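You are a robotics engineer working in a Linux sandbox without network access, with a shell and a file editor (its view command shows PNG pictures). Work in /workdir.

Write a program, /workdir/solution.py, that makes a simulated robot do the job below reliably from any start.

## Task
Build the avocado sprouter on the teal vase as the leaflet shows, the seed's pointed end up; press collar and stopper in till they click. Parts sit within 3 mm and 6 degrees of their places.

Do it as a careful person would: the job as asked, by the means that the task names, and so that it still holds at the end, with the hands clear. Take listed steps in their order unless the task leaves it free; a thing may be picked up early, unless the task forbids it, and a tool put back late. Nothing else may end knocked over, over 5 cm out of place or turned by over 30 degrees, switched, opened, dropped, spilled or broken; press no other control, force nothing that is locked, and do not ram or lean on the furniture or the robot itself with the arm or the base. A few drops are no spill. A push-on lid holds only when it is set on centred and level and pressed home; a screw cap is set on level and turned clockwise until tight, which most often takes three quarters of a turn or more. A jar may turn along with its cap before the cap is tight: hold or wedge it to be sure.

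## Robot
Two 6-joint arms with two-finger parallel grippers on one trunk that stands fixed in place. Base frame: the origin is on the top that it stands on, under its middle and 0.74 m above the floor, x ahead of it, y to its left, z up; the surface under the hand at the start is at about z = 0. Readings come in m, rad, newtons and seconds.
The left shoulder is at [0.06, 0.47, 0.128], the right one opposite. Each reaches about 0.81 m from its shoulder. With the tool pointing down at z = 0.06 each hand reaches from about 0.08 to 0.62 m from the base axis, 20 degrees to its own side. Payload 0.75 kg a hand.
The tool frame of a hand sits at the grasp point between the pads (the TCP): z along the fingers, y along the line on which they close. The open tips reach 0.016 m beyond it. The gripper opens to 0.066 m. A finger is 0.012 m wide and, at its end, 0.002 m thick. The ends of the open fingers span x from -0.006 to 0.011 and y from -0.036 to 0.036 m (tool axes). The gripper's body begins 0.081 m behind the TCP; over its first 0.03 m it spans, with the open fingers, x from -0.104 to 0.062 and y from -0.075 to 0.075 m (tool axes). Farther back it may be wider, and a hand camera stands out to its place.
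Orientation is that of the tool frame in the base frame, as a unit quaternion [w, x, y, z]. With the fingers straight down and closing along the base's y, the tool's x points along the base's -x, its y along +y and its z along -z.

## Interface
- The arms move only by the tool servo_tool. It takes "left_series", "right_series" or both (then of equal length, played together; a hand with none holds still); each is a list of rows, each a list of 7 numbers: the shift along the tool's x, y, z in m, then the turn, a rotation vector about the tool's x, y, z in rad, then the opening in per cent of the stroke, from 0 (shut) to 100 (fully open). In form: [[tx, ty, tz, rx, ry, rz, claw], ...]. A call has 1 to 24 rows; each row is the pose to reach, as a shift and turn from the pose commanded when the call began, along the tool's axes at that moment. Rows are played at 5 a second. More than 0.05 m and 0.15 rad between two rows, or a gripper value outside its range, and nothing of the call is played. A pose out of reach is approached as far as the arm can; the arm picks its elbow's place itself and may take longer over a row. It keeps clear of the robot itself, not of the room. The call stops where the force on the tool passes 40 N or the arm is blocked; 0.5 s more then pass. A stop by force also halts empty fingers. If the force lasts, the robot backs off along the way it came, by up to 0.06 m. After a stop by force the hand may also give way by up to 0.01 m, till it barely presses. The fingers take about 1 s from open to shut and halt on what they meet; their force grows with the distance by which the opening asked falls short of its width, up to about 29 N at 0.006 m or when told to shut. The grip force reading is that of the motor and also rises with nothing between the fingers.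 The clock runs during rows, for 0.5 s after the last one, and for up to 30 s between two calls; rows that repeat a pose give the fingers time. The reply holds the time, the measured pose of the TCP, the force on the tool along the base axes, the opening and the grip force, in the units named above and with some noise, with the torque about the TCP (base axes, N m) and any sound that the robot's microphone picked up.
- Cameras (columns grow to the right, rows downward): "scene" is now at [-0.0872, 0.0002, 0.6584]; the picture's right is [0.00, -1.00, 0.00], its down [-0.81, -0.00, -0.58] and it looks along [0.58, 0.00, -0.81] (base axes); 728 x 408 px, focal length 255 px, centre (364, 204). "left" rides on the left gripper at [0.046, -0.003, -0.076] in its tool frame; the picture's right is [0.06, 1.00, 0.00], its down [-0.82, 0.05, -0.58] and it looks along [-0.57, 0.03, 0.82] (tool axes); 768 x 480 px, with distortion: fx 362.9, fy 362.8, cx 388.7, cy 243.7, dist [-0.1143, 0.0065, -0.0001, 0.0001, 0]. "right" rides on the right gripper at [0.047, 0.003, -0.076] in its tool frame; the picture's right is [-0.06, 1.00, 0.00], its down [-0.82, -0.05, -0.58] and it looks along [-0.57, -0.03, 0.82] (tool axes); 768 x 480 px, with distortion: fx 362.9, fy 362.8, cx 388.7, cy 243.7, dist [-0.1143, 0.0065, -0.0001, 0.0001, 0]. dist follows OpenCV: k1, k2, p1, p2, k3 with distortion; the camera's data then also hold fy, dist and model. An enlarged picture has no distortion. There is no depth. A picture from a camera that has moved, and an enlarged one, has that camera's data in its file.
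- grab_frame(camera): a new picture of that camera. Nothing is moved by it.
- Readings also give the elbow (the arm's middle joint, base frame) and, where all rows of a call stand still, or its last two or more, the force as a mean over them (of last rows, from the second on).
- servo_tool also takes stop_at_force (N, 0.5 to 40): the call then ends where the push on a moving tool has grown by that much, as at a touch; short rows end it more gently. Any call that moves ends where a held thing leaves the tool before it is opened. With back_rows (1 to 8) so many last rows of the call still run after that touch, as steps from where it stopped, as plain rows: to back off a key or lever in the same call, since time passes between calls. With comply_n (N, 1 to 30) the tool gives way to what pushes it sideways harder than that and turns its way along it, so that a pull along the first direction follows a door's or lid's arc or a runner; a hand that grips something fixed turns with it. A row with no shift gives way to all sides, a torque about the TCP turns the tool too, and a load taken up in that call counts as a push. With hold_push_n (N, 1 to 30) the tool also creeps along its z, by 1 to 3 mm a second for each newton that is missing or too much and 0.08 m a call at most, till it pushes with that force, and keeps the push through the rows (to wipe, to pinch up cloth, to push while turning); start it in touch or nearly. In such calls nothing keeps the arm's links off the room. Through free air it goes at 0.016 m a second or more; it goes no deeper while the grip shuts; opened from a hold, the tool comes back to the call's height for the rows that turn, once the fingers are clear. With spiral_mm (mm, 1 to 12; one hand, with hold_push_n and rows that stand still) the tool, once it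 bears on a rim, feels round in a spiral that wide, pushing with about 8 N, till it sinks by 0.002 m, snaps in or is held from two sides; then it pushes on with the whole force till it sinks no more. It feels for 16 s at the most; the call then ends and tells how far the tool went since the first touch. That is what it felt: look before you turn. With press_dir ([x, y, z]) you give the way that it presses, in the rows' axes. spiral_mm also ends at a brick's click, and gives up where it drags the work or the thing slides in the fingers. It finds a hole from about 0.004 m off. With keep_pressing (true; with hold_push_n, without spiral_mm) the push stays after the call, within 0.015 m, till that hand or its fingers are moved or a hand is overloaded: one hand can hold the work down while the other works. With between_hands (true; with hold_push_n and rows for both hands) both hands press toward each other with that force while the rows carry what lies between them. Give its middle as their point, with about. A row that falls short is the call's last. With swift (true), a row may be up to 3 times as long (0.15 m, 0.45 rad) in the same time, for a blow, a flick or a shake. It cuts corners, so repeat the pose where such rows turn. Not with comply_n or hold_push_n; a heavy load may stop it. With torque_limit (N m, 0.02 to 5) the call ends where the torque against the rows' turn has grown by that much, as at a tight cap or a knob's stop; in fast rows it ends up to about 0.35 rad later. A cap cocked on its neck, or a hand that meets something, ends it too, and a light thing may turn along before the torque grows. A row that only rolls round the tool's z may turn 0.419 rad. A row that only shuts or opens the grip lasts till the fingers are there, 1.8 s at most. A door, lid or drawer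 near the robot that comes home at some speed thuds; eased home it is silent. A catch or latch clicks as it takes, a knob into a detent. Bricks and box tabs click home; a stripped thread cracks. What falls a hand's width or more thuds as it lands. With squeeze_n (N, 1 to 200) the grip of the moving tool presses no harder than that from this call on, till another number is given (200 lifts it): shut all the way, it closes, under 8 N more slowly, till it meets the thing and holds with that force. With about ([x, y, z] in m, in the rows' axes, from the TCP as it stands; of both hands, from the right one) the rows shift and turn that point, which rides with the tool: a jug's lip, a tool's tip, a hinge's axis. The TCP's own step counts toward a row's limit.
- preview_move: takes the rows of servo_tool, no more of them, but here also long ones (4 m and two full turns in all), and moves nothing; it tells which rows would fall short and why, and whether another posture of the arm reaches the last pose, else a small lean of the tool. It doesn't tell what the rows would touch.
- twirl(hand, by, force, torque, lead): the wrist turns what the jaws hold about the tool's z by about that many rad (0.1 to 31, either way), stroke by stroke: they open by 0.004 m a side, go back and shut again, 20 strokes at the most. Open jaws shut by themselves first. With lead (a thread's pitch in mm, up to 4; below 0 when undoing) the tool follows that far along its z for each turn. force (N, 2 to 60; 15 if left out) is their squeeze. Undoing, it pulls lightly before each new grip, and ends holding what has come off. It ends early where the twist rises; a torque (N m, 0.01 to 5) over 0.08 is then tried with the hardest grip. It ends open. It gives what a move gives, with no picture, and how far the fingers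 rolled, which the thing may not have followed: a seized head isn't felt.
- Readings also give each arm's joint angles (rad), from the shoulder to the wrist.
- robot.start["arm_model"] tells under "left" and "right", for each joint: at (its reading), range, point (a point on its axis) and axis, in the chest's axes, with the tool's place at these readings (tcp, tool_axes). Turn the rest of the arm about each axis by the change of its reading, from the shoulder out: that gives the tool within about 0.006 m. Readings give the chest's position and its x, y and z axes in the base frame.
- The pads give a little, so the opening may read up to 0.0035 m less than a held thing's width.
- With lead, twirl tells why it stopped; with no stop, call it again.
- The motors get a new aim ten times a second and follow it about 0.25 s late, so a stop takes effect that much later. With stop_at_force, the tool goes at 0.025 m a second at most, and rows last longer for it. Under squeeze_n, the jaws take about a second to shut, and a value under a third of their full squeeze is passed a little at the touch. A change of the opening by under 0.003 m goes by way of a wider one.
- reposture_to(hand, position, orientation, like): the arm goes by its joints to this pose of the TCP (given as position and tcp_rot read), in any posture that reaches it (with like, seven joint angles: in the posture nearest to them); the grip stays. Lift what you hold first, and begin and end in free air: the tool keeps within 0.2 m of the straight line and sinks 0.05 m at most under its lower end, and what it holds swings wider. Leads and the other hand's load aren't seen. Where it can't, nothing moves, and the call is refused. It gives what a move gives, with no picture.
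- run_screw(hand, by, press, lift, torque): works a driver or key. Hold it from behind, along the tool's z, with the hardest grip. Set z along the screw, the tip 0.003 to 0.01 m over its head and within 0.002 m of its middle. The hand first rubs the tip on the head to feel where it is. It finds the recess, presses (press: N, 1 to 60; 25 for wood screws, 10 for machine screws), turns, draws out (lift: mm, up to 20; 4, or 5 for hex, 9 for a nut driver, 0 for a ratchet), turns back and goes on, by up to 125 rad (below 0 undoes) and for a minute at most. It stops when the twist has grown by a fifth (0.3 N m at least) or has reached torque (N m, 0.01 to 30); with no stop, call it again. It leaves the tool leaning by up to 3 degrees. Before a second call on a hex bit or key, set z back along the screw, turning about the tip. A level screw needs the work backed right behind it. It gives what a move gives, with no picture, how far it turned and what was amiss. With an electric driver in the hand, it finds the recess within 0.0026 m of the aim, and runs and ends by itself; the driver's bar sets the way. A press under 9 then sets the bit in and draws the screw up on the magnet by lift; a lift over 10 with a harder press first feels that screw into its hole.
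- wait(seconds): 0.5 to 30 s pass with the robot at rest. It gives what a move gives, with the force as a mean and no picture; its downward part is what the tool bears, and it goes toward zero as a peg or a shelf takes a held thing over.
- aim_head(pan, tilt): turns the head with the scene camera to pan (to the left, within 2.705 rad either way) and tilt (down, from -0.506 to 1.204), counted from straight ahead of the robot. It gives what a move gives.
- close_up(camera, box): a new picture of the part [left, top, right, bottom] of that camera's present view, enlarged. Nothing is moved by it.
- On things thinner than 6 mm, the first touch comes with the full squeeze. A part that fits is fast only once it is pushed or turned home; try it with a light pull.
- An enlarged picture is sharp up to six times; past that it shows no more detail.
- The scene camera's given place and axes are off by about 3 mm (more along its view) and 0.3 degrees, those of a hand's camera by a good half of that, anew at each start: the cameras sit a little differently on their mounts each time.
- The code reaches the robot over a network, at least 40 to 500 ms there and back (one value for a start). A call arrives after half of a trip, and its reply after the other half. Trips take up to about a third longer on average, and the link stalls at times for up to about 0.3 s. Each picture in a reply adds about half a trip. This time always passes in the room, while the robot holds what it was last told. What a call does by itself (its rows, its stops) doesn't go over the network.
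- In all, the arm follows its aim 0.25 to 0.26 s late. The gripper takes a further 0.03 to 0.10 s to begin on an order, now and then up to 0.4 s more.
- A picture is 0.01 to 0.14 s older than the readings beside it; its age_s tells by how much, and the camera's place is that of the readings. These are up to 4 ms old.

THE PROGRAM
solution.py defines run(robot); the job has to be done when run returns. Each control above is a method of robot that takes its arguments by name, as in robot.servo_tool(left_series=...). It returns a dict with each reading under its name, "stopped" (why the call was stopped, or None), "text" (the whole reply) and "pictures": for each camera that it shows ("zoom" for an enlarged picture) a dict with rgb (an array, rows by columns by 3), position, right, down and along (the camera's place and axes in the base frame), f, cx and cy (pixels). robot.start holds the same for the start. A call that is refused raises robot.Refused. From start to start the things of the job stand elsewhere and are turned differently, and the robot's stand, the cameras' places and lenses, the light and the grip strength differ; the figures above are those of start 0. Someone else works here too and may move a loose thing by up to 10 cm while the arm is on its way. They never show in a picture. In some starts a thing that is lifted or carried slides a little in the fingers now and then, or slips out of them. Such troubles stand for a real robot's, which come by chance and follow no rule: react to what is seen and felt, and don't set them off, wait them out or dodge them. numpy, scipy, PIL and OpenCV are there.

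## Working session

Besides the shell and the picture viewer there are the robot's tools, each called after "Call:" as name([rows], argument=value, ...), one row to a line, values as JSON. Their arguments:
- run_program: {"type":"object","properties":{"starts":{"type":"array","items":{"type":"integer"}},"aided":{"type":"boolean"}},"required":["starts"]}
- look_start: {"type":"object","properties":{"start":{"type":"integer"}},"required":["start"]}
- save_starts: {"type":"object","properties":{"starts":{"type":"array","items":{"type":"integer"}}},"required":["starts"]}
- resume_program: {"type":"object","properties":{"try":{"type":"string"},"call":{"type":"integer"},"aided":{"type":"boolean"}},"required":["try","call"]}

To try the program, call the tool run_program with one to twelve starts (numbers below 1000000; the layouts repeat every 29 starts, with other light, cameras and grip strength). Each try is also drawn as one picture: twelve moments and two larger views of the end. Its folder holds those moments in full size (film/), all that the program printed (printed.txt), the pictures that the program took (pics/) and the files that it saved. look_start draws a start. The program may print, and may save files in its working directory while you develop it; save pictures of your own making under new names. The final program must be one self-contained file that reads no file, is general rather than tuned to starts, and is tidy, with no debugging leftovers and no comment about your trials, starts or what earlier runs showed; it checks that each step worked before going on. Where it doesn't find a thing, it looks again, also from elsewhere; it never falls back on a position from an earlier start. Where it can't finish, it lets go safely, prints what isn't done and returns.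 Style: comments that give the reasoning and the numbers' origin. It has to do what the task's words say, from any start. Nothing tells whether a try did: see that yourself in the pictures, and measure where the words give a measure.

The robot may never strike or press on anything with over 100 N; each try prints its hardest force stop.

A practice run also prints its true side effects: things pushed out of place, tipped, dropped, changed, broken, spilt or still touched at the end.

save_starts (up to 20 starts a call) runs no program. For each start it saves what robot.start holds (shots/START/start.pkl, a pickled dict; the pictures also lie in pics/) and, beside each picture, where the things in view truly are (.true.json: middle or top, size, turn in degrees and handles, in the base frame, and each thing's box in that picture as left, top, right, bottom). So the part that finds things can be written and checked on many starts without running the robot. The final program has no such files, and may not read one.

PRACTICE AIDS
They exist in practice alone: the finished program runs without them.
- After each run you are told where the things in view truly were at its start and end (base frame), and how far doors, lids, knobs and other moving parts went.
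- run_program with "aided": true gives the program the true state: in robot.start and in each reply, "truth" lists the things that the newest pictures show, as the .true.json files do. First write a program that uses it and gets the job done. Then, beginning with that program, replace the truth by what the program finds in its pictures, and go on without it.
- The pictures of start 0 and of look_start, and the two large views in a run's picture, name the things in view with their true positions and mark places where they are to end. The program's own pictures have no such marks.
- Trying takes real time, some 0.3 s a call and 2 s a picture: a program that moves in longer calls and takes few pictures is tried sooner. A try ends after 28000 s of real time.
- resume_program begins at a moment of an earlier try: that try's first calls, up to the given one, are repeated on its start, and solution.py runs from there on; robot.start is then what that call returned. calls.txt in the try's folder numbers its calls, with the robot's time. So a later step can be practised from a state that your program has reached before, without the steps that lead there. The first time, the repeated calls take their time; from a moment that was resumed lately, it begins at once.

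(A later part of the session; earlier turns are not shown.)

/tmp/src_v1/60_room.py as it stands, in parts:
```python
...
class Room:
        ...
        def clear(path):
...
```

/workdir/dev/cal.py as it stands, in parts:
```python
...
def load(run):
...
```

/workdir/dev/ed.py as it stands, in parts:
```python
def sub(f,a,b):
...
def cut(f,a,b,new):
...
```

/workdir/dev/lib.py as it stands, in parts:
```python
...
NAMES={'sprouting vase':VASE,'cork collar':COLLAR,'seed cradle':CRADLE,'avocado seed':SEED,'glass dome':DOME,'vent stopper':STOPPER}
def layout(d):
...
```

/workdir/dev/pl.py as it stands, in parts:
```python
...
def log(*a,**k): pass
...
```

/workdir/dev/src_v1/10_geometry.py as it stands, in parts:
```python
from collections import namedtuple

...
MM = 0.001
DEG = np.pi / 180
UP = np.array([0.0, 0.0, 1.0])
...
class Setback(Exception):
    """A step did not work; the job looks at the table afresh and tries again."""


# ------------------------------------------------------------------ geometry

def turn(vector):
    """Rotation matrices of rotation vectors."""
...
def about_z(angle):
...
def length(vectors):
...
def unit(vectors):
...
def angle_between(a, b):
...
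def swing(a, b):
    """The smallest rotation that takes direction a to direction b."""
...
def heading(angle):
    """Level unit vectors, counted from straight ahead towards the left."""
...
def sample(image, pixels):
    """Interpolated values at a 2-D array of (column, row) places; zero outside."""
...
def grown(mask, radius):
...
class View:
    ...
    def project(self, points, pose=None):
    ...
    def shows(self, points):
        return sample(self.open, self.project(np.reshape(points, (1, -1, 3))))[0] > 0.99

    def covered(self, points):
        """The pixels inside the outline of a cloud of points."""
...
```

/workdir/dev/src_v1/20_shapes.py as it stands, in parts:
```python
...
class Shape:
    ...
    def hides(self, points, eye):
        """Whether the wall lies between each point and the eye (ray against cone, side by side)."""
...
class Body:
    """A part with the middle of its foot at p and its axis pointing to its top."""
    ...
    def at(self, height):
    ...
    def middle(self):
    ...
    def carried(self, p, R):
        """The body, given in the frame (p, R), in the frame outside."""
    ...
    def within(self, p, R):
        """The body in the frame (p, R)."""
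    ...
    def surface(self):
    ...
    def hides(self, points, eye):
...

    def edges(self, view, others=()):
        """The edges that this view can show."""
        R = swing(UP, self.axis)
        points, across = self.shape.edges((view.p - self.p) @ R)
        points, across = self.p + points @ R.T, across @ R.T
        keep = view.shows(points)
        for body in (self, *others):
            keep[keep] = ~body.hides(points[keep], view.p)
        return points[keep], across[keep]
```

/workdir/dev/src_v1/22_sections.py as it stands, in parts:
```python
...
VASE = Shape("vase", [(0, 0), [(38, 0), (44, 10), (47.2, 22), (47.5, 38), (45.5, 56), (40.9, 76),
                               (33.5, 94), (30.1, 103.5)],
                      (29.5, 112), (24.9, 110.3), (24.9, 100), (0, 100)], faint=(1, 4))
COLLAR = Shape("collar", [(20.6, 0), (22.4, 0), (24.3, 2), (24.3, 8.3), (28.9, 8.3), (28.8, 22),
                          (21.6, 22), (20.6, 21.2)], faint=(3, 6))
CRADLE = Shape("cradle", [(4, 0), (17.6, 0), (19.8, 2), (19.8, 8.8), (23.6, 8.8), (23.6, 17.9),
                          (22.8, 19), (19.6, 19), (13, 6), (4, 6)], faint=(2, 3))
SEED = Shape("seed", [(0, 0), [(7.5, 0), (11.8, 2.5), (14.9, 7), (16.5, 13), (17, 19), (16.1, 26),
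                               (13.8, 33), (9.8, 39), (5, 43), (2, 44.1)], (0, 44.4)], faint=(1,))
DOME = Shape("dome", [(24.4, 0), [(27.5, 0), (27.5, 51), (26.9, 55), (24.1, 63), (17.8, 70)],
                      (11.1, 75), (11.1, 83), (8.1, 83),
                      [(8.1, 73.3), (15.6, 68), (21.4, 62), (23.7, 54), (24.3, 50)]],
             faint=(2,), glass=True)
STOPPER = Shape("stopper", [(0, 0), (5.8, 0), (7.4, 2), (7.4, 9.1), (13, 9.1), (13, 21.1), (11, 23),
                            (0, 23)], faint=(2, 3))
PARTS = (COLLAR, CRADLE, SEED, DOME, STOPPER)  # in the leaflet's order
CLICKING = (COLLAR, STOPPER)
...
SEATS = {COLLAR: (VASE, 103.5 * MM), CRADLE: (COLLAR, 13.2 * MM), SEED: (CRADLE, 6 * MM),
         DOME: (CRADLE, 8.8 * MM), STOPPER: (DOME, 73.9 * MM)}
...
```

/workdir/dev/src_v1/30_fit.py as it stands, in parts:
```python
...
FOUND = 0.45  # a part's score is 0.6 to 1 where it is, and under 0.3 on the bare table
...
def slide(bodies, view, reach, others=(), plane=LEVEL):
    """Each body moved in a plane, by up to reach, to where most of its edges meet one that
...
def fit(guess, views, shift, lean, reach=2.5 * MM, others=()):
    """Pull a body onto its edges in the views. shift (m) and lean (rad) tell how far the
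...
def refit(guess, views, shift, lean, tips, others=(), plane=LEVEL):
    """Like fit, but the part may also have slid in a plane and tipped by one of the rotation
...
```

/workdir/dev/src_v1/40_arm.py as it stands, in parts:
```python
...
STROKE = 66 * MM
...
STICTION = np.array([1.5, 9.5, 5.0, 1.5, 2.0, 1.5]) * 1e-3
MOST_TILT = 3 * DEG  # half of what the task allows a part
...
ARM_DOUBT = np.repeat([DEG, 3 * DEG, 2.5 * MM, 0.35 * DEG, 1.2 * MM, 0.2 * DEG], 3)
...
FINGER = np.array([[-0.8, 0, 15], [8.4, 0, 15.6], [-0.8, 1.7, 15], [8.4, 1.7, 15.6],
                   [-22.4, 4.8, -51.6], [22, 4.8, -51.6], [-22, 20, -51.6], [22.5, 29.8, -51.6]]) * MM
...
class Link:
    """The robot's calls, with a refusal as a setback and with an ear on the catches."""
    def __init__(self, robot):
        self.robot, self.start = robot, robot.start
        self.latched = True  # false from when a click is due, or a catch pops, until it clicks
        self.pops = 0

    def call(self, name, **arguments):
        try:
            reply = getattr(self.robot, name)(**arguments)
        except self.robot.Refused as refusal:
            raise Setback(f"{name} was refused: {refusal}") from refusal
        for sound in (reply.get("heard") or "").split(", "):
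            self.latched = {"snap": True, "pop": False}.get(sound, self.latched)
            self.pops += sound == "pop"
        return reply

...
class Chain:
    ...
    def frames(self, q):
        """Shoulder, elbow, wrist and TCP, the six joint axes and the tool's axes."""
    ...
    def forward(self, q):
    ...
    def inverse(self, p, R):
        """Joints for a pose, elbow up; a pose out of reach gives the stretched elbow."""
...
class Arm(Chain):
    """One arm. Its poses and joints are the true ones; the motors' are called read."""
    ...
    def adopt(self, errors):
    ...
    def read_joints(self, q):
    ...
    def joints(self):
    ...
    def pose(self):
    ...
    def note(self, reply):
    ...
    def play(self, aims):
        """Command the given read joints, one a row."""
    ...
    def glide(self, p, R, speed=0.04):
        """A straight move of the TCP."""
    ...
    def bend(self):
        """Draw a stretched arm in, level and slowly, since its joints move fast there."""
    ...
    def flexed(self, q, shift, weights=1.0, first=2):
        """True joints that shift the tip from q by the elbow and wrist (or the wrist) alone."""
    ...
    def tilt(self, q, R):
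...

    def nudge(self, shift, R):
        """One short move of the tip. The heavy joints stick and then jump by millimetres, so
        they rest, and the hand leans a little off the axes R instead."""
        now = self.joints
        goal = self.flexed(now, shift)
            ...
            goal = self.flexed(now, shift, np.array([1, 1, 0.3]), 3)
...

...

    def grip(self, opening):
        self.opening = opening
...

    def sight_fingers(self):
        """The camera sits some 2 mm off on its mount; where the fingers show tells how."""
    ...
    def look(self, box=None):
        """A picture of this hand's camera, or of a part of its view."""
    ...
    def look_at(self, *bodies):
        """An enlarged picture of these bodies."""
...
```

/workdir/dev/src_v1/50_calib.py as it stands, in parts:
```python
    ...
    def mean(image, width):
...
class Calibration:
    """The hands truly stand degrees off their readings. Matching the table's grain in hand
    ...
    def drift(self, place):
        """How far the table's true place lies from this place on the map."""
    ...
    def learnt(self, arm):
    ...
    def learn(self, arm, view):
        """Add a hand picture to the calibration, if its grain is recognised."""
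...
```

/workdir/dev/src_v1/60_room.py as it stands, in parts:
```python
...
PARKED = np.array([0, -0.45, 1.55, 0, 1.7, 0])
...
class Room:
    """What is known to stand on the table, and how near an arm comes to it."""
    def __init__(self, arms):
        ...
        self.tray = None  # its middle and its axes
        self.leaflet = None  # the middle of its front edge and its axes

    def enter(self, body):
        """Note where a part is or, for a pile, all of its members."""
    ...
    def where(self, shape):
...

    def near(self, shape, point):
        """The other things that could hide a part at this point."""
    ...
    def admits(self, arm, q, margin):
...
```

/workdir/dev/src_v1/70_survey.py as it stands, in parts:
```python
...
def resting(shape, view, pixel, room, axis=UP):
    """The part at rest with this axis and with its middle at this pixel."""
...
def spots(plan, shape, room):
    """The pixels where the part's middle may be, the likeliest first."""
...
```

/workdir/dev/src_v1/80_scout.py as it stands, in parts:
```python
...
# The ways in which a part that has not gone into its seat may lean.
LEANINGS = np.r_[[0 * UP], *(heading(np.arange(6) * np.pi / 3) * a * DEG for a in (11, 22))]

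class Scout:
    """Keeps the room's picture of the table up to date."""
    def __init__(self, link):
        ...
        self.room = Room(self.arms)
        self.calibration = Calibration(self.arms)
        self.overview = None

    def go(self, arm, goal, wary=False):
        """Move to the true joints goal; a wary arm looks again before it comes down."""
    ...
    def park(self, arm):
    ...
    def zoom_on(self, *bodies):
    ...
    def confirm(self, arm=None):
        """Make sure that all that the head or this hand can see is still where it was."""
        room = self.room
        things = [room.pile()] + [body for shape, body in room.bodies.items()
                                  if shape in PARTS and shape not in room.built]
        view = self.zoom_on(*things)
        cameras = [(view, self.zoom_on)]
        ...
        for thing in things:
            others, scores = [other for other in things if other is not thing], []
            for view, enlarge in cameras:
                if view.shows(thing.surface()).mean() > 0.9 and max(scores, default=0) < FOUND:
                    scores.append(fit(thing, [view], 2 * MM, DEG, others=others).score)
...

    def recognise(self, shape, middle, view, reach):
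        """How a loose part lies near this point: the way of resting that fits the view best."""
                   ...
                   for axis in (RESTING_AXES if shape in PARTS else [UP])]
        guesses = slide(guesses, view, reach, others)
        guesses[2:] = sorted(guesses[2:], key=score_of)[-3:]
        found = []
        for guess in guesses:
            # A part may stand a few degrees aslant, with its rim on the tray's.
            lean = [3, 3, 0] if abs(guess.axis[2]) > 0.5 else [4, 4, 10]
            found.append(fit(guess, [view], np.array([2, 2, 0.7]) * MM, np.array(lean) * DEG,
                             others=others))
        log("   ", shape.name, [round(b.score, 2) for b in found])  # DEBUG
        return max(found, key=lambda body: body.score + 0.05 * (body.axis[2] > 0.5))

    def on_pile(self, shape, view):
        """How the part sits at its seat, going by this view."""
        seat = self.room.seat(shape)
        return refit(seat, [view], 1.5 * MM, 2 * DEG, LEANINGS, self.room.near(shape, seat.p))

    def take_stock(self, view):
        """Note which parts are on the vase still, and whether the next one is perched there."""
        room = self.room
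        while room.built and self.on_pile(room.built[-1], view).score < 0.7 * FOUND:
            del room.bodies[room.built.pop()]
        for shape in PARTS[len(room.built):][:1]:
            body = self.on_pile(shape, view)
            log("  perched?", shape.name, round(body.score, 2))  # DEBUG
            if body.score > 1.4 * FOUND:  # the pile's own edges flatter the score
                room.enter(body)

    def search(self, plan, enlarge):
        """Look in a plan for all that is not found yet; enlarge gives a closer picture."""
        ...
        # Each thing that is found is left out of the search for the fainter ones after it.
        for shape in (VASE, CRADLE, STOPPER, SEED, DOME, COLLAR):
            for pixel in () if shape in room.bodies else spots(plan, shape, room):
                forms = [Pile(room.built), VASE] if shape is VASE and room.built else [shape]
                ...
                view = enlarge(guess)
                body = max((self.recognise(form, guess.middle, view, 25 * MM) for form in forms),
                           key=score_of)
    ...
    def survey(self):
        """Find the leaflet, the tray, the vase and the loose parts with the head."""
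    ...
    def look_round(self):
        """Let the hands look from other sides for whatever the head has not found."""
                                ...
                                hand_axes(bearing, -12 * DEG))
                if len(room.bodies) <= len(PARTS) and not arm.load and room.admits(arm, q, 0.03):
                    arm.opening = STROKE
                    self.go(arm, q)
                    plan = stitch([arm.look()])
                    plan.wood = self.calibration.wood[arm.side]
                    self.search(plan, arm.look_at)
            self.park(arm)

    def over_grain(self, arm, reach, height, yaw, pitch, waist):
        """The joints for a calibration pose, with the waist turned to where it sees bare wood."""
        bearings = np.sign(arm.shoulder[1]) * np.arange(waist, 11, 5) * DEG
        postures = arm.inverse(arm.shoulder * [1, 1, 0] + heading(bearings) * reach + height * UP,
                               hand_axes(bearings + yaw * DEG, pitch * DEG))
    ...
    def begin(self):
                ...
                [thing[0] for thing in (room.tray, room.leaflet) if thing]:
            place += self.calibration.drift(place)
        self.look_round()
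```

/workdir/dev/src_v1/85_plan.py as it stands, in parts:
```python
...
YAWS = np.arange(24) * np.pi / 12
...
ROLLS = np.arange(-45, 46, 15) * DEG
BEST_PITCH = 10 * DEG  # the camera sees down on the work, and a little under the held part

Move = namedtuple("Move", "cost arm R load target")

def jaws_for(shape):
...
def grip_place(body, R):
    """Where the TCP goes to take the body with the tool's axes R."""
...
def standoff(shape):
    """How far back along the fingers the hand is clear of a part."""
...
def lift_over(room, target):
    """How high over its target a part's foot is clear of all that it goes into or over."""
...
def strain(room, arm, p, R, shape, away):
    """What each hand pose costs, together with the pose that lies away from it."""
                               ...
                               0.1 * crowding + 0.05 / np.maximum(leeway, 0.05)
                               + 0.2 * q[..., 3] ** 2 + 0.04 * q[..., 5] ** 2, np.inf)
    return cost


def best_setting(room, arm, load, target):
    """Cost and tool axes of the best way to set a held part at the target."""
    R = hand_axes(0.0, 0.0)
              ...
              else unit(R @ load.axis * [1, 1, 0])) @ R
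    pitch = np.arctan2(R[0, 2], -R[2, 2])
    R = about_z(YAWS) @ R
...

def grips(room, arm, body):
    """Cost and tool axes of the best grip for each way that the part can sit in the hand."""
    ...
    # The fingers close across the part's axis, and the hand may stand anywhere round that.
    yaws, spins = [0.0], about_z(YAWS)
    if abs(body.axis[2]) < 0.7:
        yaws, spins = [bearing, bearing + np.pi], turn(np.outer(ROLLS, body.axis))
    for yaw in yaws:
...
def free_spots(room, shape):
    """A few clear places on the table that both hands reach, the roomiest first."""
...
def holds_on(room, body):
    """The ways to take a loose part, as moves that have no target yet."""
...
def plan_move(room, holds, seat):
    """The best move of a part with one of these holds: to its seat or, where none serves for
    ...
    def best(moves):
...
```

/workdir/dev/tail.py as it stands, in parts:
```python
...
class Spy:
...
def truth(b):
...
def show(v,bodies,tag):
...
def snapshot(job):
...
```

View /workdir/start0/pics/000_scene.png

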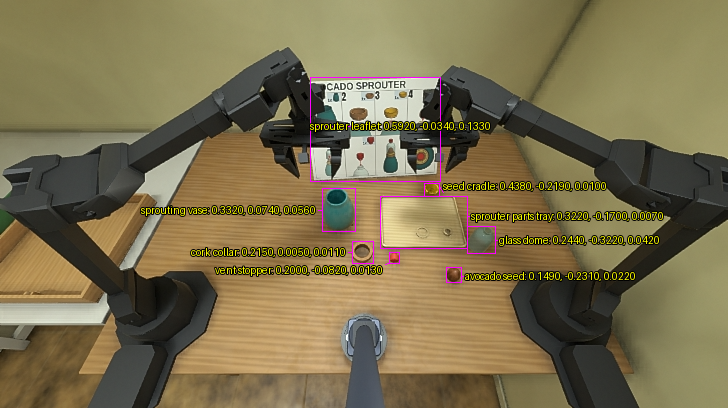

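```bash
cd /workdir && cat > /tmp/e1.py <<'EOF'
exec(open('/workdir/dev/ed.py').read())
# ---- geometry
sub('10_geometry.py','from collections import namedtuple','from collections import Counter, namedtuple\nfrom contextlib import suppress')
sub('10_geometry.py','''tries again."""
''','''tries again."""


class Slid(Setback):
    """The held part has shifted in the fingers; only its move needs planning again."""
''')
# ---- shapes
cut('20_shapes.py','''    def edges(self, view, others=()):''',None,'''    def facing(self, eye):
        """The edges that the body itself does not hide from the eye."""
        R = swing(UP, self.axis)
        points, across = self.shape.edges((eye - self.p) @ R)
        keep = ~self.shape.hides(points, (eye - self.p) @ R)
        return self.p + points[keep] @ R.T, across[keep] @ R.T

    def edges(self, view, others=()):
        """The edges that this view can show."""
        points, across = self.facing(view.p)
        keep = view.shows(points)
        for body in others:
            keep[keep] = ~body.hides(points[keep], view.p)
        return points[keep], across[keep]

    def share_seen(self, view, others=()):
        return len(self.edges(view, others)[0]) / max(len(self.facing(view.p)[0]), 1)
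''')
sub('10_geometry.py','''        return sample(self.open, self.project(np.reshape(points, (1, -1, 3))))[0] > 0.99
''','''        if not len(points):
            return np.zeros(0, bool)
        return sample(self.open, self.project(points[None]))[0] > 0.99
''')
# ---- arm
sub('40_arm.py','''        self.latched = True  # false from when a click is due, or a catch pops, until it clicks
        self.pops = 0
''','''        self.clicks = 0  # catches that have snapped in and have not popped out again
''')
sub('40_arm.py','''            self.latched = {"snap": True, "pop": False}.get(sound, self.latched)
            self.pops += sound == "pop"
''','''            self.clicks = max(0, self.clicks + {"snap": 1, "pop": -1}.get(sound, 0))
''')
cut('40_arm.py','    def nudge(self, shift, R):','    def grip(self','''    def nudge(self, shift, R, stir=0.0):
        """One short move of the tip, in two circles of radius stir if that is given. The heavy
        joints stick and then jump by millimetres, so they rest, and the hand leans a little
        off the axes R instead."""
        now = self.joints
        goal = self.flexed(now, shift)
        if -0.006 < (goal - now)[2] * np.sign(self.wound[2]) < 0 and abs(shift[2]) < MM:
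            goal = self.flexed(now, shift, np.array([1, 1, 0.3]), 3)
        if self.tilt(goal, R) > MOST_TILT:
            goal = self.inverse(self.tip() + shift - self.tip((0, R)), R)
        miss = self.read_joints(goal) - self.read
        # Joints that are within a milliradian are left as they are wound, except for the
        # shoulder, which would give way as soon as the elbow moves.
        need = np.clip((np.abs(miss) - 0.0007) / 0.001, 0, 1)
        step = miss + need * (np.sign(miss) * STICTION - self.wound)
        step[1] -= (1 - need[1]) * self.wound[1]
        count = 10 if stir else 1 + int(np.abs(step).max() / 0.02)
        rows = np.arange(1, count + 2)
        aims = self.aim + np.outer(np.minimum(rows / count, 1), step)
        if stir:
            levers = length(self.tip() - self.frames(now)[0][2]) * np.array([np.sin(now[4]), 1])
            swell = np.minimum(np.minimum(rows, count + 1 - rows) / 2, 1)[:, None]
            aims[:, 3:5] += swell * heading(rows * 4 * np.pi / count)[:, :2] \\
                * (stir / levers + STICTION[3:5])
        before = self.tip(), self.read  # DEBUG
        self.play(aims)
        log("    nudge", np.round(shift / MM, 1), "err", np.round((self.tip() - before[0] - shift) / MM, 1), "want", np.round(miss[:5] * 1e3, 1), "got", np.round((self.read - before[1])[:5] * 1e3, 1), "F", self.force)  # DEBUG

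    def settle(self, goal, R, within):
        """Nudge the tip to goal, to within so much along the base's axes."""
        for step in range(10):
            miss = goal - self.tip()
            # Every move lands some 0.6 mm off by chance, so the demand eases as they add up.
            if length(miss / within) < 1 + 0.12 * step:
                return
            if miss[2] < 0 and self.force[2] > 18:  # more than friction shows
                raise Setback(f"the {self.side} hand has come down on something")
            self.nudge((0.75 if length(miss) > 1.5 * MM else 0.55) * miss, R)

''')
# ---- room
sub('60_room.py','''        self.leaflet = None  # the middle of its front edge and its axes
''','''        self.leaflet = None  # the middle of its front edge and its axes
        self.shunned = []  # hand poses from which a step has failed
''')
sub('60_room.py','''    def near(self, shape, point):''','''    def loose(self):
        """The parts that lie about, in the leaflet's order."""
        return [self.bodies[shape] for shape in PARTS[len(self.built):] if shape in self.bodies]

    def perched(self):
        """Those of them that are on the vase without being in their seats."""
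        return [body for body in self.loose() if body.middle[2] > VASE.height - 0.02]

    def loads(self):
        return [arm.load.carried(*arm.pose) for arm in self.arms if arm.load]

    def lacks(self, shape):
        return shape not in [*self.bodies, *(load.shape for load in self.loads())]

    def near(self, shape, point):''')
# ---- scout
sub('80_scout.py','''LEANINGS = np.r_[[0 * UP], *(heading(np.arange(6) * np.pi / 3) * a * DEG for a in (11, 22))]''',
'''LEANINGS = np.concatenate([heading(np.arange(ways) * 2 * np.pi / ways) * angle * DEG for angle, ways
                           in ((0, 1), (11, 6), (24, 8), (42, 10), (64, 12), (88, 12))])''')
sub('80_scout.py','''        self.calibration = Calibration(self.arms)
        self.overview = None
''','''        self.calibration = self.overview = None
''')
cut('80_scout.py','''        things = [room.pile()] + [body''','''        view = self.zoom_on(*things)''','''        things = [room.pile(), *room.loose()]
''')
sub('80_scout.py','''[other for other in things if other is not thing], []''','''[other for other in things + room.loads() if other is not thing], []''')
sub('80_scout.py','''if view.shows(thing.surface()).mean() > 0.9 and max(scores, default=0) < FOUND:''','''if max(scores, default=0) < FOUND and thing.share_seen(view, others) > 0.8:''')
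cut('80_scout.py','    def recognise(','        guesses = slide(','''    def recognise(self, guess, view, reach):
        """How a loose part lies near the guess: the way of resting that fits the view best."""
        shape = guess.shape
        others, pixel = self.room.near(shape, guess.middle), view.project(guess.middle)
        guesses = [resting(shape, view, pixel, self.room, axis)
                   for axis in (RESTING_AXES if shape in PARTS else [UP])]
''')
sub('80_scout.py','''        found = []
        for guess in guesses:
            # A part may stand a few degrees aslant, with its rim on the tray's.
            lean = [3, 3, 0] if abs(guess.axis[2]) > 0.5 else [4, 4, 10]
            found.append(fit(guess, [view], np.array([2, 2, 0.7]) * MM, np.array(lean) * DEG,
                             others=others))
''','''        found = []
        for body in guesses + ([guess] if guess.score else []):
            # A part may stand a few degrees aslant, with its rim on the tray's.
            lean = [3, 3, 0] if abs(body.axis[2]) > 0.5 else [4, 4, 10]
            found.append(fit(body, [view], np.array([2, 2, 0.7]) * MM, np.array(lean) * DEG,
                             others=others))
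            # A few edges at the picture's border would fit almost anything.
            found[-1].score *= min(found[-1].share_seen(view, others) / 0.6, 1)
''')
cut('80_scout.py','    def on_pile(','    def search(','''    def on_pile(self, shape, view):
        """How the part sits at its seat, going by this view."""
        seat = self.room.seat(shape)
        return refit(seat, [view], 1.5 * MM, 2 * DEG, LEANINGS, self.room.near(shape, seat.p))

    def take_stock(self, view):
        """Note which parts are on the vase still, and whether the next one is perched there."""
        room = self.room
        while room.built and self.on_pile(room.built[-1], view).score < 0.7 * FOUND:
            del room.bodies[room.built.pop()]
        for shape in filter(room.lacks, PARTS[len(room.built):][:1]):
            body = self.on_pile(shape, view)
            log("  perched?", shape.name, round(body.score, 2))  # DEBUG
            if body.score > 1.4 * FOUND:  # the pile's own edges flatter the score
                room.enter(body)

''')
sub('80_scout.py','''        for shape in (VASE, CRADLE, STOPPER, SEED, DOME, COLLAR):
            for pixel in () if shape in room.bodies else spots(plan, shape, room):''','''        for shape in filter(room.lacks, (VASE, CRADLE, STOPPER, SEED, DOME, COLLAR)):
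            for pixel in spots(plan, shape, room):''')
sub('80_scout.py','''self.recognise(form, guess.middle, view, 25 * MM)''','''self.recognise(Body(form, guess.p), view, 25 * MM)''')
sub('80_scout.py','''if len(room.bodies) <= len(PARTS) and not arm.load and room.admits(arm, q, 0.03):''','''if any(map(room.lacks, (VASE, *PARTS))) and not arm.load and room.admits(arm, q, 0.03):''')
sub('80_scout.py','''                    self.go(arm, q)
                    sighted = sighted or arm.sight_fingers()
                    self.calibration.learn(arm, arm.look())
        self.park(arm)
        arm.calibrated = self.calibration.learnt(arm) >= 3

    def begin(self):
        for arm in self.arms:
            arm.bend()
''','''                    with suppress(Setback):  # the other postures will do
                        self.go(arm, q)
                        sighted = sighted or arm.sight_fingers()
                        self.calibration.learn(arm, arm.look())
        self.park(arm)

    def begin(self):
        """Raise the arms, find everything and calibrate the hands."""
        self.calibration = Calibration(self.arms)
        for arm in self.arms:
            arm.adopt(0 * ARM_DOUBT)
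            arm.bend()
''')
sub('80_scout.py','''            place += self.calibration.drift(place)
''','''            place += self.calibration.drift(place)
        for arm in self.arms:
            arm.calibrated = self.calibration.learnt(arm) >= 3
''')
# ---- plan
sub('85_plan.py','''BEST_PITCH = 10 * DEG  # the camera sees down on the work, and a little under the held part
''','''BEST_PITCH = 10 * DEG  # the camera sees down on the work, and a little under the held part
PITCH_SCOPE = 19 * DEG  # farther from that, the seat's rim leaves the picture
''')
sub('85_plan.py','''0.04 * q[..., 5] ** 2, np.inf)
    return cost
''','''0.04 * q[..., 5] ** 2, np.inf)
    for place, axes in room.shunned:
        # The trace of the turn between two sets of axes is over 2.8 within 25 degrees.
        cost = cost + 0.7 * (length(p - place) < 15 * MM) * ((R * axes).sum((-1, -2)) > 2.8)
    return cost
''')
cut('85_plan.py','''    pitch = np.arctan2(R[0, 2], -R[2, 2])''','''def grips(''','''    lean = abs(np.arctan2(R[0, 2], -R[2, 2]) - BEST_PITCH)
    blind = max(lean - PITCH_SCOPE, 0) * (target.p[2] > VASE.height / 2)
    R = about_z(YAWS) @ R
    # A part that sits too deep in the fingers may sink its last 2.5 mm by itself.
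    costs = strain(room, arm, target.middle - R @ load.middle + 2.5 * MM * UP, R, load.shape,
                   UP * (lift_over(room, target) + 20 * MM))
    return costs.min() + 2 * lean ** 2 + 50 * blind, R[np.argmin(costs)]


''')
sub('85_plan.py','''    yaws, spins = [0.0], about_z(YAWS)
    if abs(body.axis[2]) < 0.7:
''','''    if abs(body.axis[2]) > 0.7:
        yaws, spins = [0.0], swing(np.sign(body.axis[2]) * UP, body.axis) @ about_z(YAWS)
    else:
''')
EOF
python3 /tmp/e1.py
cat > src/90_job.py <<'EOF'


# ------------------------------------------------------------------ the job

# Newtons beyond the arm's friction: a touch, and a press that is twice what a catch needs.
TOUCH, PRESS = 4, 16
# A part counts as seated inside these, which leaves the task's 3 mm and 6 degrees room
# for the error of measuring.
SEATED = 2.3 * MM, 4.5 * DEG
# The fits have 0.6 to 0.8 mm of play, which the arm hits only by luck, so a part is stirred
# as it meets the rim. For each peck: how far it is aimed towards the shoulder, since the arm
# yields outwards as it pushes down, and the radius of the stir.
PECKS = np.array([(0.6, 1.1), (1.2, 1.5), (0.2, 1.9)]) * MM
CENTRED = np.array([0.6, 0.6, 1.2]) * MM
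# The openings that put both fingertips on a part's top; on the collar they clear the cradle.
SPANS = {COLLAR: 50.5 * MM, DOME: 17.5 * MM, STOPPER: 0.0}
ATTEMPTS = 12  # moves for any one part; righting and handing it over can take four


def seated(body, seat):
    return length(body.middle - seat.middle) < SEATED[0] and angle_between(body.axis, UP) < SEATED[1]


class Job:
    def __init__(self, robot):
        self.link = Link(robot)
        self.scout = Scout(self.link)
        self.room, self.arms = self.scout.room, self.scout.arms
        self.poise = None  # the arm that has last worked on the vase, and its tool's axes
        self.trying = None  # the hand pose of the step under way

    def carrier(self):
        return next((arm for arm in self.arms if arm.load), None)

    def clicks_due(self):
        return sum(shape in CLICKING for shape in self.room.built)

    # ---- measuring with the hand's camera

    def sight_load(self, arm, view):
        """Measure how the held part now sits in the fingers."""
        p, R = arm.pose
        # It can slide along the pads and swing about the line between them.
        body = refit(arm.load.carried(p, R), [view], R * [MM, 0.5 * MM, 0.7 * MM],
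                     R * [DEG, 1.5 * DEG, DEG], np.outer(np.arange(-30, 31, 10) * DEG, R[:, 1]),
                     plane=R.T[::2])
        show(view, [body], "load")  # DEBUG
        log("  load", np.round((body.within(p, R).middle - arm.load.middle) / MM, 1), np.round(np.cross(arm.load.axis, body.within(p, R).axis) / DEG, 1), round(body.score, 2), arm.width, truth(body))  # DEBUG
        if not arm.holding:
            raise Setback(f"the {body.shape.name} slipped out of the fingers")
        if body.score > 0.7 * FOUND:
            arm.load = body.within(p, R)

    def look_past_load(self, arm, target):
        """A picture of the held part and of where it goes, with the part measured and masked."""
        view = arm.look_at(arm.load.carried(*arm.pose), Body(COLLAR, target.p))
        self.sight_load(arm, view)
        if not target.shape.glass:
            view.open[grown(view.covered(arm.load.carried(*arm.pose).surface()), 2)] = 0
        return view

    def sight_pile(self, member, views):
        """Find the pile, and then within its play this member of it."""
        room = self.room
        pile = refit(room.pile(), views, np.array([2, 2, 1]) * MM, 0.15 * DEG, [0 * UP], room.perched())
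        show(views[-1], [pile], "seat")  # DEBUG
        if pile.score < FOUND:
            raise Setback("the vase is no longer where it was")
        room.enter(pile)
        found = fit(room.bodies[member], views, np.array([0.6, 0.6, 0.2]) * MM, 0.15 * DEG, MM,
                    room.near(member, pile.p))
        log("  seat", member.name, np.round(pile.p / MM, 1), round(pile.score, 2), np.round((found.p - room.bodies[member].p) / MM, 1), round(found.score, 2), truth(found))  # DEBUG
        room.enter(found)

    def sight_seat(self, shape, views):
        self.sight_pile(SEATS[shape][0], views)
        return self.room.seat(shape)

    def inspect(self, arm, R):
        """Look at the next part on the vase, and count it as built if it is in its seat."""
        room, self.poise = self.room, (arm, R)
        shape = PARTS[len(room.built)]
        view = arm.look_at(room.seat(shape), Body(COLLAR, room.seat(shape).at(-0.01)))
        seat, body = self.sight_seat(shape, [view]), self.scout.on_pile(shape, view)
        show(view, [body], "set")  # DEBUG
        log("  set", np.round((body.middle - seat.middle) / MM, 1), np.round(body.axis[:2] / DEG, 1), round(body.score, 2), truth(body))  # DEBUG
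        if body.score < FOUND:
            raise Setback(f"the {shape.name} is not on the vase")
        room.enter(body)
        if shape in CLICKING:
            # Until it is pressed, a part rests on its catch, 1.2 mm high.
            home = self.link.clicks > self.clicks_due() or seated(body, Body(shape, seat.at(1.2 * MM)))
        else:
            home = seated(body, seat)
        if home:
            room.enter(Body(shape, np.r_[body.middle[:2], seat.p[2]]))
            room.built.append(shape)
        else:  # DEBUG
            note("  NOT SEATED", shape.name)  # DEBUG
        return home

    # ---- taking and setting parts

    def pick(self, arm, body, R, wary):
        """Take a loose part with the tool's axes near R and lift it clear. Tells whether it
        has; a close look may show that another grip is needed, or none."""
        shape, scout, room = body.shape, self.scout, self.room
        arm.opening, self.trying = STROKE, (grip_place(body, R), R)
        scout.go(arm, arm.inverse(grip_place(body, R) - R[:, 2] * standoff(shape), R), wary)
        scout.calibration.learn(arm, arm.look())
        if body not in room.perched():
            view = arm.look_at(body)
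            room.enter(scout.recognise(body, view, 12 * MM))
            show(view, [room.bodies[shape]], "standoff")  # DEBUG
        elif self.inspect(arm, R):
            return False
        found = room.bodies[shape]
        log("  standoff", np.round((found.middle - body.middle) / MM, 1), np.round(found.axis, 2), round(found.score, 2), truth(found))  # DEBUG
        if found.score < FOUND:
            raise Setback(f"the {shape.name} is no longer where it was")
        if angle_between(found.axis, body.axis) > 25 * DEG:
            return False
        # The pads close square to the part's axis, however it leans or lies.
        R = swing(R[:, 1], unit(R[:, 1] - found.axis * (found.axis @ R[:, 1]))) @ R
        p = grip_place(found, R)
        near = p - 0.6 * R[:, 2] * standoff(shape)
        arm.opening = jaws_for(shape)
        arm.glide(near, R)
        arm.settle(arm.tip((near, R)), R, 2 * MM)
        arm.glide(p + 1.5 * MM * UP, R, 0.025)
        log("  arrive", np.round((arm.pose[0] - p) / MM, 1))  # DEBUG
        arm.settle(arm.tip((p, R)), R, 0.8 * MM)
        arm.grip(0.0)
        log("  width", arm.width)  # DEBUG
        if not -6 * MM < arm.width - 2 * shape.radius < 2 * MM:
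            arm.grip(jaws_for(shape))
            raise Setback(f"the fingers did not close on the {shape.name}")
        arm.load = room.bodies.pop(shape).within(*arm.pose)
        arm.load.p[1] -= arm.load.middle[1]  # closing centres it
        arm.glide(arm.pose[0] + (lift_over(room, found) + 20 * MM) * UP, R)
        self.sight_load(arm, arm.look_at(arm.load.carried(*arm.pose)))
        return True

    @staticmethod
    def aim_for(arm, target, R):
        """The hand's pose, near the axes R, that brings the held part to the target."""
        if angle_between(R @ arm.load.axis, target.axis) > 10 * DEG:
            raise Slid(f"the {target.shape.name} has swung in the fingers")
        R = swing(R @ arm.load.axis, target.axis) @ R
        return target.p - R @ arm.load.p, R

    def lower(self, arm, goal, R, stir=0.0, push=TOUCH, clicks=1):
        """Bring the tip down to goal in short steps that keep it centred, or until it meets
        that push or so many more catches click. Gives the height that is left."""
        clicks += self.link.clicks
        friction, lead, height = arm.force[2], arm.aim - arm.read, np.inf
        for _ in range(20):
            miss = goal - arm.tip()
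            if height + miss[2] > MM:  # still sinking freely
                friction, lead = min(arm.force[2], friction + 2), arm.aim - arm.read
            height = -miss[2]
            log("   lower", np.round(-miss / MM, 1), "tilt", round(arm.tilt(arm.joints, R) / DEG, 1), "push", round(arm.force[2] - max(friction, 2), 1), self.link.clicks)  # DEBUG
            if height < 0.7 * MM or arm.force[2] > max(friction, 2) + push or self.link.clicks >= clicks:
                break
            arm.nudge(np.r_[0.5 * miss[:2], -np.clip(height, 1.2 * MM, 3 * MM)], R, stir)
        # Left pressing, the hand would jump down as the fingers open.
        if arm.force[2] > friction + 1.5:
            arm.play([arm.read + lead] * 2)
        return height

    def let_go(self, arm, R):
        shape = arm.load.shape
        self.room.enter(arm.load.carried(*arm.pose))
        arm.load = None
        arm.grip(jaws_for(shape))
        arm.glide(arm.pose[0] - R[:, 2] * standoff(shape), R, 0.03)

    def set_down(self, arm, target, wary):
        """Put the held part on the table."""
        R = best_setting(self.room, arm, arm.load, target)[1]
        axis = R @ arm.load.axis
        target = Body(target.shape, target.middle - axis * target.shape.height / 2, axis)
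        p, R = self.trying = self.aim_for(arm, target, R)
        self.scout.go(arm, arm.inverse(p + 20 * MM * UP, R), wary)
        self.look_past_load(arm, target)
        p, R = self.aim_for(arm, target, R)
        arm.glide(p + 5 * MM * UP, R, 0.025)
        self.lower(arm, target.p, R)
        self.let_go(arm, R)

    def peck(self, arm, seat, R, inward, stir):
        """One try at bringing the held part into its seat. Tells whether it is in."""
        log("  peck", seat.shape.name, inward, stir)  # DEBUG
        if seat.shape is SEED:  # its bowl is wide and does not centre it
            self.lower(arm, seat.at(3 * MM), R)
            arm.settle(seat.at(2 * MM), R, CENTRED)
            return self.lower(arm, seat.p, R) < 1.5 * MM and length((arm.tip() - seat.p)[:2]) < 1.2 * MM
        mouth = seat.at(plug_depth(seat.shape)) - inward * heading(arm.joints[0])
        arm.settle(mouth + 2 * MM * UP, R, CENTRED)
        # A part that has only met the chamfer stops within 2 mm of the rim.
        if self.lower(arm, mouth - 4.2 * MM * UP, R, stir) > 1.2 * MM:
            return False
        # Pressed through the grip, a catch is levered open again, so the part stops short of it.
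        self.lower(arm, np.r_[arm.tip()[:2], seat.p[2] + 1.5 * MM * (seat.shape in CLICKING)], R)
        return (arm.tip() - seat.p)[2] < 3.5 * MM

    def mount(self, arm, seat):
        """Put the held part in its seat, and see whether it has stayed there."""
        shape, room = seat.shape, self.room
        p, R = self.trying = self.aim_for(arm, seat, best_setting(room, arm, arm.load, seat)[1])
        rise, depth = lift_over(room, seat), plug_depth(shape)
        # The hand first stands where the camera has the whole rim in view beside the part.
        hover = p + UP * (rise + 15 * MM)
        aside = np.clip((seat.at(depth) - hover) @ R[:, 0] - 0.022, -0.035, 0.035) * R[:, 0] * [1, 1, 0]
        postures = arm.inverse(hover + np.outer([1, 0.5, 0], aside), R)
        self.scout.go(arm, [*postures[room.admits(arm, postures, 8 * MM)], postures[-1]][0])
        overview = self.look_past_load(arm, seat)
        seat = self.sight_seat(shape, [overview])
        p, R = self.aim_for(arm, seat, R)
        arm.glide(p + UP * (rise + 10 * MM), R)
        arm.settle(seat.at(rise + 10 * MM), R, 2.5 * MM)
        # From this posture the elbow and wrist alone bring the part home, upright.
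        entry = arm.flexed(arm.inverse(p, R), UP * (depth + 5 * MM))
        if arm.tilt(entry, R) > MOST_TILT:
            entry = arm.inverse(p + UP * (depth + 5 * MM), R)
        arm.glide(*arm.forward(entry), 0.025)
        for inward, stir in PECKS:
            arm.settle(seat.at(depth + 5 * MM), R, 3 * MM)
            seat = self.sight_seat(shape, [overview, self.look_past_load(arm, seat)])
            R = self.aim_for(arm, seat, R)[1]
            self.args = arm, seat, R, depth  # DEBUG
            snapshot(self)  # DEBUG
            if self.peck(arm, seat, R, inward, stir):
                self.let_go(arm, R)
                self.inspect(arm, R)
                return
            note("  peck failed", shape.name, np.round((arm.tip() - seat.p) / MM, 1))  # DEBUG
        arm.glide(arm.pose[0] + UP * (rise + 10 * MM), R, 0.025)
        room.shunned.append(self.trying)

    def press(self):
        """Press on the pile with the fingertips until its catches have clicked."""
        room, (arm, R) = self.room, self.poise
        shape = [shape for shape in room.built if shape in SPANS][-1]
        tip = min(FINGER[:2] @ R.T, key=lambda corner: corner[2])
        summit = room.bodies[room.built[-1]].at(room.built[-1].height)
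        self.scout.go(arm, arm.inverse(summit + 18 * MM * UP - tip, R))
        self.sight_pile(shape, [arm.look_at(room.bodies[shape], Body(COLLAR, summit - 0.03 * UP))])
        p = room.bodies[shape].at(shape.height) - tip
        arm.grip(SPANS[shape])
        arm.glide(p + 8 * MM * UP, R, 0.025)
        top = arm.tip((p, R))
        arm.settle(top + 5 * MM * UP, R, 1.5 * CENTRED)
        self.lower(arm, top - 4 * MM * UP, R, 0.0, PRESS, self.clicks_due() - self.link.clicks)
        arm.glide(summit + 25 * MM * UP - tip, R, 0.025)

    # ---- the order of work

    def advance(self, wary):
        """One move of the next part towards its seat."""
        room, shape, arm = self.room, PARTS[len(self.room.built)], self.carrier()
        if arm is None:
            self.stand_clear()
            if wary:
                self.scout.confirm()
            body = room.where(shape)
            move = plan_move(room, holds_on(room, body), room.seat(shape))
            arm = move.arm
            note(shape.name, arm.side, round(move.cost, 2), "pitch", round(np.arcsin(move.R[2, 0]) / -DEG), np.round(move.target.p, 3))  # DEBUG
            if not self.pick(arm, body, move.R, wary):
                return
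        self.deliver(arm, room.seat(shape) if arm.load.shape is shape else None, wary)

    def deliver(self, arm, seat, wary):
        """Bring the held part to this seat if there is one and the hold serves, else to the table."""
        target = plan_move(self.room, [Move(0, arm, None, arm.load, None)], seat).target
        if target is seat:
            self.mount(arm, seat)
        else:
            self.set_down(arm, target, wary)

    def stand_clear(self):
        for arm in self.arms:
            self.scout.park(arm)

    def regroup(self):
        """After a setback: both arms out of the way, and a fresh look at everything."""
        if arm := self.carrier():
            arm.grip(0.0)
            if not arm.holding:
                arm.load = None
        self.stand_clear()
        self.scout.survey()
        self.scout.look_round()

    def complete(self):
        """The last look, with the hands clear."""
        self.stand_clear()
        view = self.scout.zoom_on(self.room.pile())
        self.sight_pile(VASE, [view])
        self.scout.take_stock(view)
        for shape in self.room.built:  # DEBUG
            body = self.scout.on_pile(shape, view)  # DEBUG
            log("final", shape.name, np.round((body.middle - self.room.seat(shape).middle) / MM, 1), np.round(body.axis[:2] / DEG, 1), round(body.score, 2), truth(body))  # DEBUG
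        return len(self.room.built) == len(PARTS)

    def build(self):
        """Work until all is done or one step has failed too often; gives the last setback."""
        room, attempts, upset, trouble = self.room, Counter(), False, None
        while max(attempts.values(), default=0) < ATTEMPTS:
            stage = len(room.built), self.link.clicks < self.clicks_due()
            attempts[stage] += 1
            self.trying = None
            try:
                if not any(arm.calibrated for arm in self.arms):
                    self.scout.begin()
                elif upset:
                    self.regroup()
                upset = False
                snapshot(self)  # DEBUG
                if self.link.clicks < self.clicks_due() and attempts[stage] <= 3 and not self.carrier():
                    note("press")  # DEBUG
                    self.press()
                elif len(room.built) < len(PARTS):
                    self.advance(wary=attempts[stage] < ATTEMPTS - 3)
                elif self.complete():
                    return None
            except Setback as setback:
                note("Setback:", setback)  # DEBUG
                upset, trouble = not isinstance(setback, Slid), setback
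                if upset and self.trying:
                    room.shunned.append(self.trying)
        return trouble

    def wind_up(self, trouble):
        """Put down whatever is still held, clear the hands away and tell what is not done."""
        for _ in range(3):
            with suppress(Setback):
                if (arm := self.carrier()) and arm.holding:
                    self.deliver(arm, None, False)
                self.stand_clear()
        undone = [f"the {shape.name} is not in its place" for shape in PARTS[len(self.room.built):]]
        if self.link.clicks < self.clicks_due():
            undone.append("a catch has not clicked")
        if trouble:
            undone.append(f"last setback: {trouble}")
        print("Not done: " + "; ".join(undone) if undone else "The sprouter is built.")


def run(robot):
    robot = Spy(robot)  # DEBUG
    job = Job(robot)
    robot.job = job  # DEBUG
    job.wind_up(job.build())
EOF
cat >> src/22_sections.py <<'EOF'


def plug_depth(shape):
    """How far below its support's top a seated part's foot is."""
    support, height = SEATS[shape]
    return support.height - height
EOF
./mk.sh && timeout 550 python3 dev/pl.py 0 1 4 6 13 18 19 23 25 26 2>&1 | cut -c1-260
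```

```text
0 col l 0.6 p10 e1.45 w0.91 | cra r 1.1 p25 e0.99 w0.56 | see r 1.4 p25 e0.96 w0.85 | dom r 4.4 p33 e1.10 w0.97 | sto>tbl r 3.5 p55 e1.59 w1.04 | sto l 0.7 p18 e1.33 w0.86 17s
1 col l 0.9 p25 e1.05 w0.77 | cra r 2.0 p25 e0.79 w1.04 | see l 0.7 p10 e1.12 w1.12 | dom>tbl r 0.6 p10 e1.59 w0.77 | dom l 0.3 p10 e1.45 w0.96 | sto>tbl r 1.0 p3 e1.59 w0.97 | sto l 0.7 p18 e1.45 w0.80 17s
4 col>tbl r 1.0 p10 e1.62 w0.80 | col l 0.6 p10 e1.62 w0.89 | cra>tbl r 1.0 p3 e1.48 w0.77 | cra l 0.6 p10 e1.62 w0.89 | see l 0.6 p18 e1.25 w0.92 | dom>tbl r 0.6 p10 e1.59 w0.75 | dom l 0.3 p10 e1.59 w0.96 | sto>tbl r 1.0 p3 e1.72 w0.92 | sto l 0.7 p18 e1.42 
6 col r 0.8 p18 e1.11 w0.58 | cra l 0.7 p18 e1.00 w0.99 | see r 0.9 p18 e1.04 w0.51 | dom l 0.3 p10 e1.49 w0.92 | sto>tbl r 4.5 p55 e1.59 w0.69 | sto l 0.7 p18 e1.37 w0.86 15s
13 col>tbl r 1.0 p3 e1.48 w0.82 | col l 0.6 p10 e1.62 w0.89 | cra l 0.6 p10 e1.38 w0.99 | see>tbl r 0.9 p10 e1.62 w0.71 | see l 0.6 p10 e1.62 w0.90 | dom>tbl r 0.8 p-5 e1.29 w1.01 | dom l 0.3 p10 e1.59 w0.96 | sto>tbl r 1.7 p-13 e1.44 w0.84 | sto l 0.7 p18 e1.
18 col l 1.0 p25 e0.79 w0.74 | cra>tbl r 0.9 p10 e1.62 w0.80 | cra l 0.6 p10 e1.62 w0.89 | see l 0.7 p18 e1.21 w0.93 | dom>tbl r 0.6 p10 e1.59 w0.81 | dom l 0.3 p10 e1.59 w0.96 | sto l 0.8 p25 e1.09 w0.84 19s
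19 col r 0.7 p10 e1.04 w0.81 | cra r 0.8 p10 e1.00 w0.63 | see r 0.8 p18 e1.18 w0.54 | dom l 0.3 p10 e1.53 w0.94 | sto>side r 14.2 p48 e1.52 w1.24 | sto>side r 12.6 p3 e1.43 w0.92 | sto>side r 12.4 p3 e1.87 w0.92 | sto>side r 12.4 p3 e1.87 w0.92 33s
23 col>tbl r 1.1 p3 e1.48 w0.76 | col l 0.6 p10 e1.62 w0.89 | cra l 0.7 p3 e1.41 w1.11 | see l 0.8 p25 e1.00 w0.81 | dom>tbl r 0.6 p10 e1.59 w0.84 | dom l 0.3 p10 e1.59 w0.96 | sto l 0.8 p18 e1.05 w1.00 19s
25 col l 0.7 p10 e1.41 w0.94 | cra l 0.6 p18 e1.17 w0.96 | see>tbl r 1.0 p3 e1.48 w0.78 | see l 0.6 p10 e1.35 w0.90 | dom>tbl r 0.6 p10 e1.59 w0.81 | dom l 0.3 p10 e1.28 w0.96 | sto l 0.8 p18 e1.07 w0.99 16s
26 col>tbl r 1.0 p10 e1.43 w0.87 | col l 0.6 p10 e1.66 w0.88 | cra l 0.6 p10 e1.37 w1.00 | see l 0.6 p18 e1.35 w0.87 | dom l 0.3 p10 e1.58 w0.97 | sto>tbl r 1.0 p3 e1.72 w0.93 | sto l 0.7 p18 e1.42 w0.83 20s
```

```bash
cd /workdir && cat > /tmp/p19.py <<'EOF'
exec(open('/workdir/dev/pl.py').read().split("for s in map")[0])
s=19
arms=[Arm(rb,'left'),Arm(rb,'right')]
for a in arms: a.read=PARKED.copy(); a.calibrated=True
room=Room(arms); L=layout(s)
for n,sh in NAMES.items():
    t=L[n]; ax=UP if t['tilt']<45 else -UP
    room.bodies[sh]=Body(sh,np.array(t['centre'])-ax*sh.height/2,ax)
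t=L['sprouter leaflet']; R=about_z((t['yaw']+90)*DEG); room.leaflet=(np.array(t['centre'])*[1,1,0]-R[:,0]*.1,R)
for sh in PARTS[:4]: room.bodies[sh]=room.seat(sh)
sh=STOPPER; seat=room.seat(sh)
spots=list(free_spots(room,sh)); print(spots, room.bodies[sh].p, room.bodies[VASE].p)
for a in range(0,360,30):
    ax=heading(a*DEG); b=Body(sh,spots[0]+UP*sh.radius-ax*sh.height/2,ax); room.bodies[sh]=b
    H=holds_on(room,b)
    o=[]
    for tg in [seat]+[Body(sh,p) for p in spots]:
        c=[(h.cost+best_setting(room,h.arm,h.load,tg)[0]) for h in H]; o.append(round(min(c),1))
    print(a,len(H),o)
EOF
python3 /tmp/p19.py
```

```text
[array([0.1, 0. , 0. ]), array([0.36, 0.  , 0.  ]), array([ 0.12, -0.08,  0.  ]), array([ 0.32, -0.06,  0.  ])] [ 0.16 -0.34  0.02] [0.21 0.06 0.  ]
0 13 [np.float64(40.2), np.float64(inf), np.float64(inf), np.float64(inf), np.float64(inf)]
30 13 [np.float64(70.7), np.float64(inf), np.float64(inf), np.float64(inf), np.float64(inf)]
60 24 [np.float64(47.6), np.float64(inf), np.float64(inf), np.float64(inf), np.float64(inf)]
90 19 [np.float64(34.0), np.float64(inf), np.float64(5.1), np.float64(inf), np.float64(4.8)]
120 35 [np.float64(33.1), np.float64(4.4), np.float64(4.5), np.float64(3.8), np.float64(3.9)]
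150 26 [np.float64(40.4), np.float64(inf), np.float64(inf), np.float64(inf), np.float64(inf)]
180 11 [np.float64(70.6), np.float64(inf), np.float64(inf), np.float64(inf), np.float64(inf)]
210 14 [np.float64(47.7), np.float64(inf), np.float64(inf), np.float64(inf), np.float64(inf)]
240 22 [np.float64(40.8), np.float64(inf), np.float64(inf), np.float64(inf), np.float64(inf)]
270 22 [np.float64(20.4), np.float64(4.4), np.float64(4.2), np.float64(3.9), np.float64(3.9)]
300 32 [np.float64(18.8), np.float64(3.3), np.float64(2.9), np.float64(2.9), np.float64(2.9)]
330 27 [np.float64(18.6), np.float64(3.1), np.float64(2.7), np.float64(2.7), np.float64(2.7)]
```

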